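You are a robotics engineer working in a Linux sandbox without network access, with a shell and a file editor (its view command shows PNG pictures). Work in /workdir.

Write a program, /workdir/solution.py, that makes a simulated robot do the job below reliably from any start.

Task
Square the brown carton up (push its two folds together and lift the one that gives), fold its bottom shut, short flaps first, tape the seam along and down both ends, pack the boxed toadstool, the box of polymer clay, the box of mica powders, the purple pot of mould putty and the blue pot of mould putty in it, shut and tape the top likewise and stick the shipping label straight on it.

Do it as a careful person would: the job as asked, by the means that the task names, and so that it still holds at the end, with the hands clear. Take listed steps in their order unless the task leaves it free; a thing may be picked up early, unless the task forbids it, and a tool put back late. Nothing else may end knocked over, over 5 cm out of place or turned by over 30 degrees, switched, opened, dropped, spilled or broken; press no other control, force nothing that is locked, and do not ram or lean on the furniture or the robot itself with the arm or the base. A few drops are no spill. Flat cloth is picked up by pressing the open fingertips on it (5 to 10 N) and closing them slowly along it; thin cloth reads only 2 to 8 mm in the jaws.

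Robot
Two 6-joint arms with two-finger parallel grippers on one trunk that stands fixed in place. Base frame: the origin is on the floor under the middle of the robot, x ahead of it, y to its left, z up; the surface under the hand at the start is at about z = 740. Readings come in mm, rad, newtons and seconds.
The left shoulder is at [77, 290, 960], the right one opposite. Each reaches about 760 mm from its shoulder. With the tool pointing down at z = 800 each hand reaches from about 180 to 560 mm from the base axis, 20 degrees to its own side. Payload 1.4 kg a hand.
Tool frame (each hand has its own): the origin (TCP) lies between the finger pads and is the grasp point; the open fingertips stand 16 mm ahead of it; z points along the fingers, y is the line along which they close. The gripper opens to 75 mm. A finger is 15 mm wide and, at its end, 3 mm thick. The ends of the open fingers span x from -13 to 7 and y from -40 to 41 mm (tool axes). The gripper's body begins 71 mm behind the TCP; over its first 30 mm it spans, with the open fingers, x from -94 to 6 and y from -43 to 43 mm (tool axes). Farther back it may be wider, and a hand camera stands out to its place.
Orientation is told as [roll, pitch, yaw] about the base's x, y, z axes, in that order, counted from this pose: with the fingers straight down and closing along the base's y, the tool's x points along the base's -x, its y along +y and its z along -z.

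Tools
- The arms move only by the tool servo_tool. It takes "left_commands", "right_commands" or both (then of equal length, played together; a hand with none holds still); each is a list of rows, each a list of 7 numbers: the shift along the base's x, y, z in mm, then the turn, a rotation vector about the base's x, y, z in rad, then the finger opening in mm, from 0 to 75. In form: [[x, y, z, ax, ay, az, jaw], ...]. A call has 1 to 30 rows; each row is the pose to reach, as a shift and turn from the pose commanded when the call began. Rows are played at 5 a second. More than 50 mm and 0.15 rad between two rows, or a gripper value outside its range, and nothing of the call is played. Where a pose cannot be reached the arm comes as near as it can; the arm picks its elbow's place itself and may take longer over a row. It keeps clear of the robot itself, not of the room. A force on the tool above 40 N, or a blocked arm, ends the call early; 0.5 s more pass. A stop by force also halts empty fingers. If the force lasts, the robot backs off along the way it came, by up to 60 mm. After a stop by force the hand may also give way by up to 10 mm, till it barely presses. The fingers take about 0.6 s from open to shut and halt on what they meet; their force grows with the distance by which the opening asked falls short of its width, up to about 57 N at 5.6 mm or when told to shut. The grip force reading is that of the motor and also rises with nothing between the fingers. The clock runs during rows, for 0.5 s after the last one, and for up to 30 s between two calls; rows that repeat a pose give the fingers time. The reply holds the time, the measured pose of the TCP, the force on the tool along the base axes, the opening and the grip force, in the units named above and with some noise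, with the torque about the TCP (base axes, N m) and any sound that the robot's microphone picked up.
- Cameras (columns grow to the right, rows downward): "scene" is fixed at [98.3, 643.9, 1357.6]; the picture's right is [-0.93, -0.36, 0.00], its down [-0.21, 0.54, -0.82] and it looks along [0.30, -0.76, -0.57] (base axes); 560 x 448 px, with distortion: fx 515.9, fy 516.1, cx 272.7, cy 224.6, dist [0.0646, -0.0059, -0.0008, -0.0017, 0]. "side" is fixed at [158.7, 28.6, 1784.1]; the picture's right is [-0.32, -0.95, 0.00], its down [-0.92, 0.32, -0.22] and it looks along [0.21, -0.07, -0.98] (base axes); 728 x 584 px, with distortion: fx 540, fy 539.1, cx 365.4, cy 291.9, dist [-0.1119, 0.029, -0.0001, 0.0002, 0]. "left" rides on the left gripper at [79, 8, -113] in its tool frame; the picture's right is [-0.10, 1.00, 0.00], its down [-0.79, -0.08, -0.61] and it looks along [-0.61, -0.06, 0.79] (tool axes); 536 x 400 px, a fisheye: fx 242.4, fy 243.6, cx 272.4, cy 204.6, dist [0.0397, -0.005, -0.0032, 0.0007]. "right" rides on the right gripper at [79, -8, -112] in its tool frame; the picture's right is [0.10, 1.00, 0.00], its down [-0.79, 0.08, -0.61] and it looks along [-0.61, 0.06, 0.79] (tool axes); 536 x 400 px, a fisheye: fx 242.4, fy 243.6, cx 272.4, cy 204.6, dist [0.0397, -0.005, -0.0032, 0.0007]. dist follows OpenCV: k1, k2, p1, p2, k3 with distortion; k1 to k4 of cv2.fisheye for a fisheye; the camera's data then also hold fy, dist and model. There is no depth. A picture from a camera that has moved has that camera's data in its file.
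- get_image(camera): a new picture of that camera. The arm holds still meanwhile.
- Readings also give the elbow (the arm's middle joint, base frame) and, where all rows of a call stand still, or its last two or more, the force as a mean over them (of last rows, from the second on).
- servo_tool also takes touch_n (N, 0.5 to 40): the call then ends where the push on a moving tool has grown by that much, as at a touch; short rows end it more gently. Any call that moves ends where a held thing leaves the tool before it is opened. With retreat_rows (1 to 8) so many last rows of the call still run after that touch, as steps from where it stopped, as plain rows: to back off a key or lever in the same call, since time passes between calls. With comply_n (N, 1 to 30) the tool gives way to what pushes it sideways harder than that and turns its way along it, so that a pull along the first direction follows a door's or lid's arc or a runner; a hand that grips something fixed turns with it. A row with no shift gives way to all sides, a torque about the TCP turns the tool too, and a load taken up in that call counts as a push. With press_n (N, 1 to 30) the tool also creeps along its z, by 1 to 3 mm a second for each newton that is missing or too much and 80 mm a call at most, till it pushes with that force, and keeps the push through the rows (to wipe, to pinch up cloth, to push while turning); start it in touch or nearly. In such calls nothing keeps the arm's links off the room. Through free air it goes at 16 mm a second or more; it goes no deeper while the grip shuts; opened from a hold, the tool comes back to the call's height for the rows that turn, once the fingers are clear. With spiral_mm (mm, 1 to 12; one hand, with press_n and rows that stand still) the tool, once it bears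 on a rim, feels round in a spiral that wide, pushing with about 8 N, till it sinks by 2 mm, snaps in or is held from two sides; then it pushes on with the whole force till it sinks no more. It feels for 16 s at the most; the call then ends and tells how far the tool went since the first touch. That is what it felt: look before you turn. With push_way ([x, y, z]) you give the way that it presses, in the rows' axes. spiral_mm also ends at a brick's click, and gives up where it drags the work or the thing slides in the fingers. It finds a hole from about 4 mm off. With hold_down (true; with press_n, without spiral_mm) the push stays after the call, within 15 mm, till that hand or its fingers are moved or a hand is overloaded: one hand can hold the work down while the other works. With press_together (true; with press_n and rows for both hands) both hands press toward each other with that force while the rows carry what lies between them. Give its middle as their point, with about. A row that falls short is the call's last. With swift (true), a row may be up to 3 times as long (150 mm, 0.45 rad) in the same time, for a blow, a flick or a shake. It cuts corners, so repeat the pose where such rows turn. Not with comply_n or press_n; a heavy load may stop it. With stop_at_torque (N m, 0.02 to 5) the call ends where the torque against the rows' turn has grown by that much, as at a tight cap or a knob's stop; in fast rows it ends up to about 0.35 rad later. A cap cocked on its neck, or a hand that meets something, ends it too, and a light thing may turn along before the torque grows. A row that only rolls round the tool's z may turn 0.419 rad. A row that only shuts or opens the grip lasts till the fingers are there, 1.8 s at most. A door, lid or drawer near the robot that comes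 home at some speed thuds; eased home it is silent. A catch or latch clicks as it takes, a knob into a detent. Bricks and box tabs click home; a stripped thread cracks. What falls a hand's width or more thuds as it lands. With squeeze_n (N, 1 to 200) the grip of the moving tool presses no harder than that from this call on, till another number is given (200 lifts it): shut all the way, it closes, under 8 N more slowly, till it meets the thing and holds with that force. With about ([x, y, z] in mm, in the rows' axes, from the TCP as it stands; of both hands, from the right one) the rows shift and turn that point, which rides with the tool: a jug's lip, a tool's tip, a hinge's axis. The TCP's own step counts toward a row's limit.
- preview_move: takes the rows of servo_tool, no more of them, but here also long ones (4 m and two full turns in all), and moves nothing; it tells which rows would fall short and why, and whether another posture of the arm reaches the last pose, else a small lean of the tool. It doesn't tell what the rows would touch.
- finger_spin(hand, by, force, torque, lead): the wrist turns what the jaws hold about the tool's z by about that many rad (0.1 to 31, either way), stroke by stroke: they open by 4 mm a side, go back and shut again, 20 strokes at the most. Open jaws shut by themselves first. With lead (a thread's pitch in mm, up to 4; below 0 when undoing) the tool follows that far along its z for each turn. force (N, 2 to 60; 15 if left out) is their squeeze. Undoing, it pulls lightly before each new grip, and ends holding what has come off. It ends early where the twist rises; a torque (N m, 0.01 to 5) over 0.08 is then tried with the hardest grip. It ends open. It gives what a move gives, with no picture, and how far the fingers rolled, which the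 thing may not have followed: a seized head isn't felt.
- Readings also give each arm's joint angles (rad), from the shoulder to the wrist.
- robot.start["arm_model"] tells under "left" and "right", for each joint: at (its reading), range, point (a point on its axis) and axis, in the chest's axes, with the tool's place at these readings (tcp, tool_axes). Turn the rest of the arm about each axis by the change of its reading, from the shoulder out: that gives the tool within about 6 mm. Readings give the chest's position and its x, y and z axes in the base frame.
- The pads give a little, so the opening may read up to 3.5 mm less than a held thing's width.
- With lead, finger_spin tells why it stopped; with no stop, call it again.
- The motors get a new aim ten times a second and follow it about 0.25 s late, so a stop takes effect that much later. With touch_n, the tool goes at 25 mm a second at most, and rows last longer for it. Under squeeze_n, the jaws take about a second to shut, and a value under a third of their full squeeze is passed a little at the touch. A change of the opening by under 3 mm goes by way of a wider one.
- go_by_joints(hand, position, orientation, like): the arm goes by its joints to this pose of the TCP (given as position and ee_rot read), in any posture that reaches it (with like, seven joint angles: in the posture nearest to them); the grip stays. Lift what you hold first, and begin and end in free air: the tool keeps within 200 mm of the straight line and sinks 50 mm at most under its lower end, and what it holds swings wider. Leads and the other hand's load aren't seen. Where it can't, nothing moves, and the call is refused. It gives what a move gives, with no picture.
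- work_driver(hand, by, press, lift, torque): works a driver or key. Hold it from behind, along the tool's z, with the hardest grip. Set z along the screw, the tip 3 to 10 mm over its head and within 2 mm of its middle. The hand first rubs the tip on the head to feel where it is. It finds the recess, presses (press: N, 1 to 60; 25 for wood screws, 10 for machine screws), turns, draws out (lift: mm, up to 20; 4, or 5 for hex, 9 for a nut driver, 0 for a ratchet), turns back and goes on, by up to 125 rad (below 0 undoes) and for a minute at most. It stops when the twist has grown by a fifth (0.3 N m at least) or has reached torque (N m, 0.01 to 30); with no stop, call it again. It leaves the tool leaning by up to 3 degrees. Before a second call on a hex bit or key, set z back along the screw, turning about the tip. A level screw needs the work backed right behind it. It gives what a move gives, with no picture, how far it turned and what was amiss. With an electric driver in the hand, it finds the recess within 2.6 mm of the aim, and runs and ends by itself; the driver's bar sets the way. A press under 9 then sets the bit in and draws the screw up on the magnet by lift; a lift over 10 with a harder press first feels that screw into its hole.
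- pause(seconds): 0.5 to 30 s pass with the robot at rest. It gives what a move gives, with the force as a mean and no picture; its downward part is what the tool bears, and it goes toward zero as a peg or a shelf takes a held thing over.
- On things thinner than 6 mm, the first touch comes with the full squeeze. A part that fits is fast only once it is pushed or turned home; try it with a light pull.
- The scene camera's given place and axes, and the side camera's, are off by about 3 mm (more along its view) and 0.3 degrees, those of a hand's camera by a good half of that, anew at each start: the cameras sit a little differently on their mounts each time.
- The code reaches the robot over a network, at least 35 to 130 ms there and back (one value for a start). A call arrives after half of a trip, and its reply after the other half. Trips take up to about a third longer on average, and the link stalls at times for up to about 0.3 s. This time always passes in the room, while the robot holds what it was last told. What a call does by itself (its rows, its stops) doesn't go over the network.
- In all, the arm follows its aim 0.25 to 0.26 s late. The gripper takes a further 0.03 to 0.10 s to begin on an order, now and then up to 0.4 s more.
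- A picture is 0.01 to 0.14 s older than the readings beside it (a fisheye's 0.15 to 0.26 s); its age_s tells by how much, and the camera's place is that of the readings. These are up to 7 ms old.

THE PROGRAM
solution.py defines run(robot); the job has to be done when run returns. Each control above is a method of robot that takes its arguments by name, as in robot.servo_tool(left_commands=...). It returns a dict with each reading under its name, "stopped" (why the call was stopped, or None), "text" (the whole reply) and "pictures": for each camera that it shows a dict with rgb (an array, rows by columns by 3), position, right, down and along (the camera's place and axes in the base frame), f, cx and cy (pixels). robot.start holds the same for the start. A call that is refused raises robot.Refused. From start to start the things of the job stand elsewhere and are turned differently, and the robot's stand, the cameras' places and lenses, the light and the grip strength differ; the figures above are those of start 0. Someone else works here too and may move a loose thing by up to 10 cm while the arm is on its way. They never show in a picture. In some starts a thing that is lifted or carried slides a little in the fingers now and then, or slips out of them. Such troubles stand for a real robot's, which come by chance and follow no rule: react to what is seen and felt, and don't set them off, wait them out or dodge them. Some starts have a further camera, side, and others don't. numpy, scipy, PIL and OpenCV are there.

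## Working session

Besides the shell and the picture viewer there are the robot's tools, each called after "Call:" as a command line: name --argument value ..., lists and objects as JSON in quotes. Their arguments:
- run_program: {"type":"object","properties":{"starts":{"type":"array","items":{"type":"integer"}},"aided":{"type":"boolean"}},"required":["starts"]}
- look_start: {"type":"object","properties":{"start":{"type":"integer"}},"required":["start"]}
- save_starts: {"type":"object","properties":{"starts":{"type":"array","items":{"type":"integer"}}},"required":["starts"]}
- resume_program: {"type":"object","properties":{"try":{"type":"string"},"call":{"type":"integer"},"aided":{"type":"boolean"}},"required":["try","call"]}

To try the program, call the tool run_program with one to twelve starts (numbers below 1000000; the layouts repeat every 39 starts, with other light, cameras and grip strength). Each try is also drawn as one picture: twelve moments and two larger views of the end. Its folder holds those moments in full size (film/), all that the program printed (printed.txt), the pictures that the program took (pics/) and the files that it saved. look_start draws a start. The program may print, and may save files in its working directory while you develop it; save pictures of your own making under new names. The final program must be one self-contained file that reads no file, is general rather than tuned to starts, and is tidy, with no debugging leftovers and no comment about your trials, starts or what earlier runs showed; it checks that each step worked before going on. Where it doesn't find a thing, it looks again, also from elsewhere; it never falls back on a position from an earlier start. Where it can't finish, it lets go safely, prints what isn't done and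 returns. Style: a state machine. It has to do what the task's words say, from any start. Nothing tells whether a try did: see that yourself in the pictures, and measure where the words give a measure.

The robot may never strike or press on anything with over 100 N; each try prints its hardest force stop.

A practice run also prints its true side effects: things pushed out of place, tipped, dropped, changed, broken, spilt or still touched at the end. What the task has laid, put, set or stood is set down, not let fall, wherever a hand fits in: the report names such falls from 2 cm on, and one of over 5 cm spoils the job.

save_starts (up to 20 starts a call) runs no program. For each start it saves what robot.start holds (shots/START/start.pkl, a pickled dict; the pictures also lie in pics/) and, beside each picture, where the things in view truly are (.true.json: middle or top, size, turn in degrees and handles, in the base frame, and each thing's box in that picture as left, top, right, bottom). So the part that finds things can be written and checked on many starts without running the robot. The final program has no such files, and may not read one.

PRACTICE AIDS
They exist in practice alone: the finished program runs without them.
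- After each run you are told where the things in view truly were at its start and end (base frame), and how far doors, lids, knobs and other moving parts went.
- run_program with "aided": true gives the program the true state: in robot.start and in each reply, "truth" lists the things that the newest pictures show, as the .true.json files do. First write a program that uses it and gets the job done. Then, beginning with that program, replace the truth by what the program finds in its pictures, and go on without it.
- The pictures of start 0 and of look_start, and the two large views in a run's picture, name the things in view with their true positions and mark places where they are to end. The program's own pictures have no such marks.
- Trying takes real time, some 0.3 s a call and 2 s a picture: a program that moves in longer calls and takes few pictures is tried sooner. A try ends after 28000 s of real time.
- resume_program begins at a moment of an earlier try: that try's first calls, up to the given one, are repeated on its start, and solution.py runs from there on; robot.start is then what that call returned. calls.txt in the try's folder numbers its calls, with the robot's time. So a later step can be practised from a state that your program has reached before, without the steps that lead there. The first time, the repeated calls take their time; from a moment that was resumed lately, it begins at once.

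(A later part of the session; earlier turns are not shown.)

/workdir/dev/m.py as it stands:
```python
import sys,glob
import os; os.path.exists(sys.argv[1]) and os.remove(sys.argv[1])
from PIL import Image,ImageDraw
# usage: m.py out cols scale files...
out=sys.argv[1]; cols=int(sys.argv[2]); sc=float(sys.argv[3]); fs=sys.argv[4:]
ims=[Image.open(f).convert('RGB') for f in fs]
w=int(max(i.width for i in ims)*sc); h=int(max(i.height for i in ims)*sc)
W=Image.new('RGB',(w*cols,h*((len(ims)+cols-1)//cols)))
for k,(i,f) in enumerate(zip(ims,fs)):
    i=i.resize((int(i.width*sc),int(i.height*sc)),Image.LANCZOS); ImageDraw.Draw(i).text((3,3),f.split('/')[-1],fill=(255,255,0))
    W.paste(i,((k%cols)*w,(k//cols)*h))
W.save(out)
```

Call:
resume_program --try "065_start3" --call 146 --aided true

```text
start 3: the program ran to its end; ended at 1410 s after 698 calls; force stops 0; side effects: pk label is still touched; picture: runs/067_start3/film.png
truly, at the start (base frame, mm): brown carton middle [454.0, -55.0, 742.0], turned -109.0 degrees; boxed toadstool middle [372.0, 129.0, 761.0], turned -9.0 degrees; brown carton inside top [411.0, -40.0, 818.0], turned -109.0 degrees; box of polymer clay middle [295.0, 237.0, 757.0], turned 101.0 degrees; box of mica powders middle [521.0, 131.0, 756.0], turned 147.0 degrees; pot of mould putty middle [392.0, 237.0, 761.0], turned 87.0 degrees; pot of mould putty middle [539.0, 247.0, 761.0], turned -63.0 degrees; shipping label middle [684.0, -383.0, 815.0], turned -68.0 degrees; brown carton back bottom flap middle [321.0, -167.0, 751.0], turned to 0.0 degrees (shut 90.0, open 0.0); brown carton front bottom flap middle [370.0, -26.0, 742.0], turned to 0.0 degrees (shut 90.0, open 0.0); brown carton back wall middle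 [405.0, -196.0, 751.0], turned to 178.0 degrees (shut 90.0, open 0.0); brown carton left bottom flap middle [383.0, 1.0, 748.0], turned to 0.0 degrees (shut 90.0, open 0.0); brown carton left wall middle [463.0, -26.0, 748.0], turned to 2.0 degrees (shut 90.0, open 0.0); brown carton back top flap middle [489.0, -225.0, 751.0], turned to 0.0 degrees (shut 90.0, open 0.0); brown carton front top flap middle [538.0, -84.0, 742.0], turned to 0.0 degrees (shut 90.0, open 0.0); brown carton left top flap middle [544.0, -54.0, 748.0], turned to 0.0 degrees (shut 90.0, open 0.0)
truly, at the end (base frame, mm): brown carton middle [499.0, -45.0, 792.0], turned -50.0 degrees; shipping label middle [433.0, -88.0, 919.0], turned 32.0 degrees; brown carton back top flap middle [413.0, -121.0, 843.0], turned to 90.2 degrees (shut 90.0, open 0.0); brown carton right top flap middle [484.0, -149.0, 839.0], turned to 90.0 degrees (shut 90.0, open 0.0); brown carton front top flap middle [470.0, -69.0, 843.0], turned to 90.3 degrees (shut 90.0, open 0.0); brown carton left top flap middle [398.0, -41.0, 839.0], turned to 90.0 degrees (shut 90.0, open 0.0); brown carton back wall middle [383.0, -146.0, 792.0], turned to 91.7 degrees (shut 90.0, open 0.0); brown carton right wall middle [509.0, -178.0, 792.0], turned to 88.3 degrees (shut 90.0, open 0.0); brown carton left wall middle [373.0, -13.0, 792.0], turned to 88.3 degrees (shut 90.0, open 0.0); leaflet middle [704.0, 61.0, 873.0], turned -89.0 degrees; label feeder middle [708.0, -373.0, 777.0], turned -68.0 degrees; red tape gun middle [366.0, -512.0, 769.0], turned 16.0 degrees
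truly, parts that move: brown carton back bottom flap turns from 90 (shut) to 0 (open) degrees: 0 at the start, -6.7 to 90.3 on the way, 90 at the end; brown carton front bottom flap turns from 90 (shut) to 0 (open) degrees: 0 at the start, -1.9 to 90.3 on the way, 90 at the end; brown carton back wall turns from 90 (shut) to 0 (open) degrees: 178 at the start, 91.4 to 178 on the way, 91.7 at the end; brown carton left bottom flap turns from 90 (shut) to 0 (open) degrees: 0 at the start, 0 to 161.5 on the way, 89.7 at the end; brown carton left wall turns from 90 (shut) to 0 (open) degrees: 2 at the start, 2 to 88.6 on the way, 88.3 at the end; brown carton back top flap turns from 90 (shut) to 0 (open) degrees: 0 at the start, -8 to 90.3 on the way, 90.2 at the end; brown carton front top flap turns from 90 (shut) to 0 (open) degrees: 0 at the start, -19 to 90.3 on the way, 90.3 at the end; brown carton left top flap turns from 90 (shut) to 0 (open) degrees: 0 at the start, -13.4 to 130.1 on the way, 90 at the end
```

```bash
cd /workdir; cat runs/067*/log.txt | grep -v confirm | cut -c1-150 | head -120
```

```text
15 bent bb=-7 lb=162 lw=88 (371,-158,866|134,90) l(-5,6,-5)w0 r(5,-7,-2)w3 
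16 find carton r90(421,-100,135)c88[86,-1,-7,0] guess (0,8,-2,2,-10,-1,3,-2) err (2,1,-1,2,-2,-1,1,-2) 239/334/0% 
CK 169 fold_short_flap t=262
18 bent bb=-7 lb=86 lw=87 rb=134 (370,-157,866|135,90) l(-2,0,0)w3 r(5,-13,5)w0 
19 find carton r90(422,-101,135)c87[86,72,-7,-1] guess (0,2,-1,3,-2,4,1,-1) err (2,-1,-1,1,0,-2,1,-1) 255/339/0% 
CK 192 fold_long_flaps t=312
21 pressed bb=-7 lb=104 lw=87 rb=103 (370,-157,866|135,90) l(0,0,1)w75 r(-2,-1,-4)w75 
  tight fold_long_flaps 1591 left 0.14
22 far bb=60 lb=86 lw=88 rb=89 (370,-157,867|134,90) l(-1,-1,1)w3 r(1,-1,-3)w75 
23 near bb=60 fb=90 lb=90 lw=88 rb=90 (369,-159,866|134,90) l(-2,-2,1)w3 r(1,-2,-1)w0 
CK 222 tape t=372
26 see_load gun (582,-223,1) guess (1,-1,-1,-1) err - 62/79/0% 
  in hand [-0.6 -0.8  0.8] [-1.   0.4 -0.5]
27 roll-116,0,-6 bb=90 fb=90 lb=90 lw=88 rb=90 (369,-159,866|134,90) l(-16,16,0)w45 r(0,0,0)w22 riprip
28 roll-61,0,14 bb=90 fb=90 lb=90 lw=88 rb=90 (369,-159,866|134,90) l(-15,16,-1)w45 r(2,-1,1)w22 riprip
29 roll94,-1,10 bb=90 fb=90 lb=90 lw=88 rb=90 (369,-159,866|134,90) l(0,0,-1)w0 r(1,-2,-1)w22 ripriprip
30 roll113,1,6 bb=90 fb=90 lb=90 lw=88 rb=90 (369,-159,866|134,90) l(1,0,-1)w0 r(-3,5,-3)w22 
31 roll125,1,-11 bb=90 fb=90 lb=90 lw=88 rb=90 (369,-159,866|134,90) l(1,0,-1)w0 r(-3,5,-4)w22 
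32 roll118,0,-64 bb=90 fb=90 lb=90 lw=88 rb=90 (369,-159,866|134,90) l(0,0,-1)w0 r(-1,0,-3)w22 riprip
33 put bb=90 fb=90 lb=90 lw=88 rb=90 (369,-159,866|134,90) l(0,0,1)w0 r(0,0,1)w22 snap
35 find carton r90(421,-103,134)c88[90,90,90,90] guess (2,2,0,2,0,0,0,0) err (1,0,-1,2,0,0,0,0) 191/259/0% 
CK 283 turn_over t=483
37 find carton - guess - err NONE 126/350/0% 
38 find carton r180(487,-55,131)c88[0,0,1,0] guess (-57,-45,2,2,0,0,-1,0) err (1,0,-1,-1,0,0,-1,0) 126/350/0% 159/405/1% 313/355/0% 
39 find carton r180(487,-55,131)c88[0,0,1,0] guess (1,0,-1,-1,0,0,-1,0) err (1,-1,-1,-1,0,0,-1,0) 283/317/0% 
CK 308 stand_up t=537
41 pinched fb=90 ft=-19 lb=90 lw=88 (503,-51,901|131,172) l(3,-1,12)w3 r(0,2,0)w75 
42 carried fb=90 ft=-8 lw=88 rb=90 (487,-49,794|133,89) l(1,2,-2)w2 r(0,2,0)w75 
43 find carton r270(432,-102,133)c88[0,0,-7,0] guess (-2,2,0,-1,0,0,7,0) err (1,0,0,0,0,0,1,0) 272/399/0% 
CK 330 flare_flaps t=575
46 find carton r270(432,-93,130)c88[-13,-12,-7,-6] guess (1,-9,3,0,-1,-2,-7,-8) err NONE 267/457/1% 
47 find carton r270(432,-93,130)c88[-13,-12,-7,-6] guess (1,-9,3,0,-1,-2,-7,-8) err (2,0,0,-1,-1,0,1,-2) 267/457/1% 267/457/1% 108/409/12% 
CK 357 pack t=617
box of polymer clay left 0.63 [ 501.9 -122.8  782. ] [ 0.1 -0.7 -0.7] [ 0.6 -0.4 -0.7]
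50 put bb=90 fb=90 ft=-7 lb=90 lw=88 rb=90 rt=-12 (494,-47,792|130,90) l(0,1,3)w54 r(-1,1,0)w75 
51 pack clay (503,-118,134) guess (-2,-5,-4,1) err (0,0,0,1) 21/40/1% MOVED clay 7
52 find carton r270(435,-90,130)c88[-13,-12,-7,-6] guess (-1,-3,0,-1,-1,0,1,-2) err (2,-1,0,-1,-1,0,1,-2) 309/439/0% 
CK 389 pack t=664
boxed toadstool left 0.60 [ 451.4 -157.9  790. ] [ 0.7 -0.1 -0.7] [ 0.3 -0.7 -0.7]
55 put bb=90 bt=-6 fb=90 lb=90 lw=88 rb=90 rt=-12 (497,-44,792|130,90) l(2,-2,6)w49 r(0,0,0)w75 
56 pack toadstool (449,-163,-49) guess (2,5,0,1) err (0,-1,1,1) 18/26/0% MOVED toadstool 10
57 find carton r270(434,-91,130)c88[-13,-12,-7,-6] guess (3,0,0,-1,-1,0,1,-2) err (2,0,-1,-1,-1,0,1,-2) 305/430/0% 
CK 421 pack t=715
box of mica powders left 0.90 [260.  55. 772.] [ 0.3 -0.2 -0.9] [-0.2 -0.3 -0.9]
59 put bb=90 bt=-6 fb=90 lb=90 lt=-13 lw=88 rt=-12 (496,-45,792|130,90) l(0,0,1)w33 r(1,0,0)w75 
60 pack powders (258,56,61) guess (2,-2,0,0) err (0,-2,0,0) 33/65/0% 
61 find carton r270(434,-91,130)c88[-13,-12,-7,-6] guess (2,0,-1,-1,-1,0,1,-2) err (2,0,0,0,1,0,1,-2) 308/438/0% 
CK 447 pack t=750
box of mica powders right 0.56 [387.3 -73.3 780. ] [-0.  -0.1 -1. ] [-0.1  0.1 -1. ]
64 put bb=90 bt=-6 fb=90 lb=90 lt=-13 lw=88 rb=90 (496,-45,792|130,90) l(0,-1,0)w75 r(-1,0,1)w32 
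65 pack powders (385,-72,-45) guess (2,-1,-4,1) err (-1,-1,0,1) 44/63/0% MOVED powders 4
66 find carton r270(434,-91,130)c88[-13,-12,-7,-6] guess (2,0,0,0,1,0,1,-2) err (2,0,0,-1,1,0,1,-2) 318/435/0% 
CK 483 pack t=809
purple pot of mould putty right 0.61 [417.5 -15.7 790. ] [ 0.6  0.4 -0.7] [-0.1  0.7 -0.7]
69 put bb=90 fb=90 ft=-7 lb=90 lt=-13 lw=88 rb=90 (496,-45,792|130,90) l(-1,-1,-1)w75 r(-1,-1,3)w52 
70 pack purple (418,-12,129) guess (-1,-4,0,1) err (0,-1,0,1) 33/39/0% MOVED putty 4
71 find carton r270(434,-89,130)c88[-13,-12,-7,-6] guess (2,-2,0,-1,1,0,1,-2) err (1,0,-1,-1,1,0,1,-2) 316/430/0% 
CK 516 pack t=863
blue pot of mould putty left 0.90 [260.  55. 782.] [ 0.  -0.3 -1. ] [-0.1 -0.2 -1. ]
73 put bb=90 bt=-6 fb=90 lb=90 lt=-13 lw=88 rt=-12 (496,-43,792|130,90) l(-1,2,0)w52 r(1,-1,1)w75 
74 pack blue (256,55,60) guess (4,-1,0,0) err (1,-1,0,0) 50/64/3% 
75 find carton r270(434,-89,130)c88[-13,-12,-7,-6] guess (1,0,-1,-1,1,0,1,-2) err (1,0,-1,-1,-1,0,1,-2) 315/433/0% 
CK 542 pack t=903
blue pot of mould putty right 0.81 [459.4 -63.  790. ] [-0.  -0.1 -1. ] [ 0.2  0.2 -1. ]
78 put bb=90 fb=90 ft=-7 lb=90 lw=88 rb=90 (496,-43,792|130,90) l(0,1,-1)w75 r(-1,1,0)w52 MOVED putty2 65
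79 pack blue (461,-61,129) guess (-2,-2,0,4) err (-1,0,0,4) 51/64/0% MOVED toadstool 3+MOVED putty2 6
80 find carton r270(435,-88,129)c88[-13,-12,-7,-6] guess (1,-1,0,-1,-1,0,1,-2) err (1,0,0,-1,1,0,1,-2) 314/423/0% 
CK 576 fold_short_flap t=957
82 bent fb=90 ft=-7 lb=90 lt=130 lw=88 rt=-12 (496,-44,792|131,90) l(7,-5,6)w0 r(2,-3,-1)w3 
83 find carton r270(435,-91,131)c88[71,-12,-7,-6] guess (0,3,-2,2,5,0,1,-2) err (1,0,-1,0,-1,0,1,-2) 325/414/0% 
CK 595 fold_short_flap t=992
85 bent bb=90 bt=-8 fb=90 ft=-7 lt=71 lw=88 rb=90 rt=130 (498,-44,792|130,90) l(0,1,0)w3 r(-3,-13,8)w0 MOVED putty2 3
86 find carton r270(436,-90,130)c88[71,70,-7,-6] guess (1,-2,0,2,-1,6,1,-2) err (1,0,-1,-1,-1,-2,1,-2) 309/414/0% 
CK 616 fold_long_flaps t=1037
88 pressed bb=90 bt=-6 fb=90 ft=-7 lb=90 lt=102 lw=88 rt=102 (498,-44,792|130,90) l(1,0,-2)w75 r(-3,-2,-1)w75 
  tight fold_long_flaps 1591 left -0.03
89 far bb=90 bt=-6 fb=90 ft=60 lb=90 lt=89 lw=88 rt=87 (499,-45,792|130,90) l(0,0,1)w3 r(0,-1,-3)w75 MOVED putty 4
90 near bb=90 bt=90 fb=90 ft=60 lb=90 lt=90 lw=88 rt=90 (499,-45,792|130,90) l(0,0,0)w3 r(1,-1,-1)w0 
CK 640 tape t=1085
93 see_load gun (585,-224,0) guess (0,-1,-1,0) err - 67/102/8% 
  in hand [-0.2 -0.9  0. ] [-0.5  0.4 -0.3]
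94 roll-118,4,-4 bt=90 ft=90 lt=90 lw=88 rt=90 (499,-45,792|130,90) l(-20,25,-2)w45 r(4,2,2)w22 ripsnapriprip
95 roll-60,1,13 bt=90 ft=90 lt=90 lw=88 rt=90 (499,-45,792|130,90) l(-20,24,-2)w45 r(1,0,1)w22 riprip
tape: a pose is out of reach
TROUBLE [('tape', 1748), ('move', 460), ('play', 503)] left hand ouand out of reachapproached as far as the arm can: row 5 (row 5: the arm would meet 
96 trouble bt=90 ft=90 lt=90 lw=88 rt=90 (499,-45,792|130,90) l(0,0,0)w45 r(1,0,1)w22 
CK 666 recover t=1132
97 put bt=90 ft=90 lt=90 lw=88 rt=90 (499,-45,792|130,90) l(1,-1,0)w75 r(-1,0,0)w22 snap
98 find carton r270(437,-91,130)c88[90,90,90,90] guess (0,2,-1,0,0,0,0,0) err (1,0,-1,-1,0,0,0,0) 258/300/0% 
99 recover gun (394,-490,16) guess (0,0,-1,0) err (0,0,0,0) 107/147/0% 
100 find carton r270(437,-91,130)c88[90,90,90,90] guess (1,0,-1,-1,0,0,0,0) err (1,0,-1,-1,0,0,0,0) 268/301/0% 
CK 697 tape t=1172
102 see_load gun (588,-223,0) guess (-1,-1,0,0) err - 66/98/7% 
  in hand [ 0.2 -0.5  0.1] [-0.   0.6 -0.3]
103 roll-115,3,-4 bt=90 ft=90 lt=90 lw=88 rt=90 (499,-45,792|130,90) l(-2,-2,0)w44 r(2,4,2)w22 ripsnapriprip
104 roll-61,0,14 bt=90 ft=90 lt=90 lw=88 rt=90 (499,-45,792|130,90) l(-2,-2,0)w44 r(1,-1,1)w22 riprip
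tape: a pose is out of reach
TROUBLE [('tape', 1748), ('move', 460), ('play', 503)] left hand ouand out of reachapproached as far as the arm can: row 7 (row 7: the arm would meet 
105 trouble bt=90 ft=90 lt=90 lw=88 rt=90 (499,-45,792|130,90) l(0,0,0)w44 r(2,-1,1)w22 
CK 724 recover t=1216
106 put bt=90 ft=90 lt=90 lw=88 rt=90 (499,-44,792|130,90) l(-5,7,-17)w74 r(0,1,0)w22 snap
107 find carton r270(437,-90,130)c88[90,90,90,90] guess (1,-1,-1,-1,0,0,0,0) err (1,0,-1,-1,0,0,0,0) 257/299/0% 
108 recover gun (394,-489,16) guess (0,-1,0,0) err (0,0,0,0) 114/147/0% 
109 find carton r270(437,-90,130)c88[90,90,90,90] guess (1,0,-1,-1,0,0,0,0) err (1,0,-1,-1,0,0,0,0) 261/299/0% 
CK 756 tape t=1255
111 see_load gun (588,-226,0) guess (-2,-2,0,-2) err - 69/102/9% 
  in hand [ 0.6 -0.1  0.1] [-0.3  0.6  0.1]
112 roll-116,3,-4 bt=90 ft=90 lt=90 lw=88 rt=90 (499,-44,792|130,90) l(-8,6,-2)w44 r(3,3,1)w22 ripsnapriprip
113 roll-61,0,12 bt=90 ft=90 lt=90 lw=88 rt=90 (499,-44,792|130,90) l(-7,7,-2)w44 r(1,-1,0)w22 riprip
114 roll95,-1,11 bt=90 ft=90 lt=90 lw=88 rt=90 (499,-44,792|130,90) l(-4,3,0)w0 r(0,-2,-1)w22 ripriprip
115 roll108,0,11 bt=90 ft=90 lt=90 lw=88 rt=90 (499,-44,792|130,90) l(-5,3,-1)w0 r(0,1,2)w22 
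116 roll124,0,-11 bt=90 ft=90 lt=90 lw=88 rt=90 (499,-44,792|130,90) l(-4,3,-1)w0 r(-2,4,-3)w22 
117 roll119,0,-64 bt=90 ft=90 lt=90 lw=88 rt=90 (499,-44,792|130,90) l(-5,3,0)w0 r(-1,0,-2)w22 ripripsnaprip
118 put bt=90 ft=90 lt=90 lw=88 rt=90 (499,-45,792|130,90) l(-7,7,-19)w0 r(-1,1,1)w22 snap
120 find carton r270(437,-91,130)c88[90,90,90,90] guess (1,1,-1,-1,0,0,0,0) err (0,0,-1,-1,0,0,0,0) 248/302/0% 
CK 815 take_label t=1360
121 find printer (680,-377,22) guess (0,0,-1,0) err (0,0,0,0) 347/379/0% 
  label 1.01 -25 21 1
123 peeled bt=90 ft=90 lt=90 lw=88 rt=90 (499,-45,792|130,90) l(-8,10,-22)w75 r(-1,0,-4)w0 
CK 836 lay_label t=1398
```

```bash
cd /workdir && grep "TROUBLE" runs/067*/log.txt | cut -c100-300; awk '/CK 815/,0' runs/067*/log.txt | cut -c1-250; cd runs/067_start3; python3 ../../dev/m.py /tmp/m.png 3 1 s094_roll_scene.png s096_trouble_scene.png s117_roll_scene.png s123_peeled_right.png s123_peeled_scene.png $(ls s12[4-9]*scene.png | head -1)
```

```text
r as the arm can: row 5 (row 5: the arm would meet the other arm; short by 3.0 mm and 0.017 rad)
r as the arm can: row 7 (row 7: the arm would meet the other arm; short by 9.0 mm and 0.017 rad)

CK 815 take_label t=1360
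121 find printer (680,-377,22) guess (0,0,-1,0) err (0,0,0,0) 347/379/0% 
  label 1.01 -25 21 1
122 confirm printer (680,-377,22) guess (0,0,0,0) err (0,0,-1,0) 252/276/0% 
123 peeled bt=90 ft=90 lt=90 lw=88 rt=90 (499,-45,792|130,90) l(-8,10,-22)w75 r(-1,0,-4)w0 
CK 836 lay_label t=1398
124 see_load label - guess - err NONE 25/102/24% 
lay_label: the label has slipped
TROUBLE [('lay_label', 1952), ('see_load', 1680)] 
125 trouble bt=90 ft=90 lt=90 lw=88 rt=90 (499,-45,792|130,90) l(-8,10,-22)w75 r(0,0,-1)w0 
CK 844 recover t=1408
Not done: sticking the label on, putting the tape gun back
```

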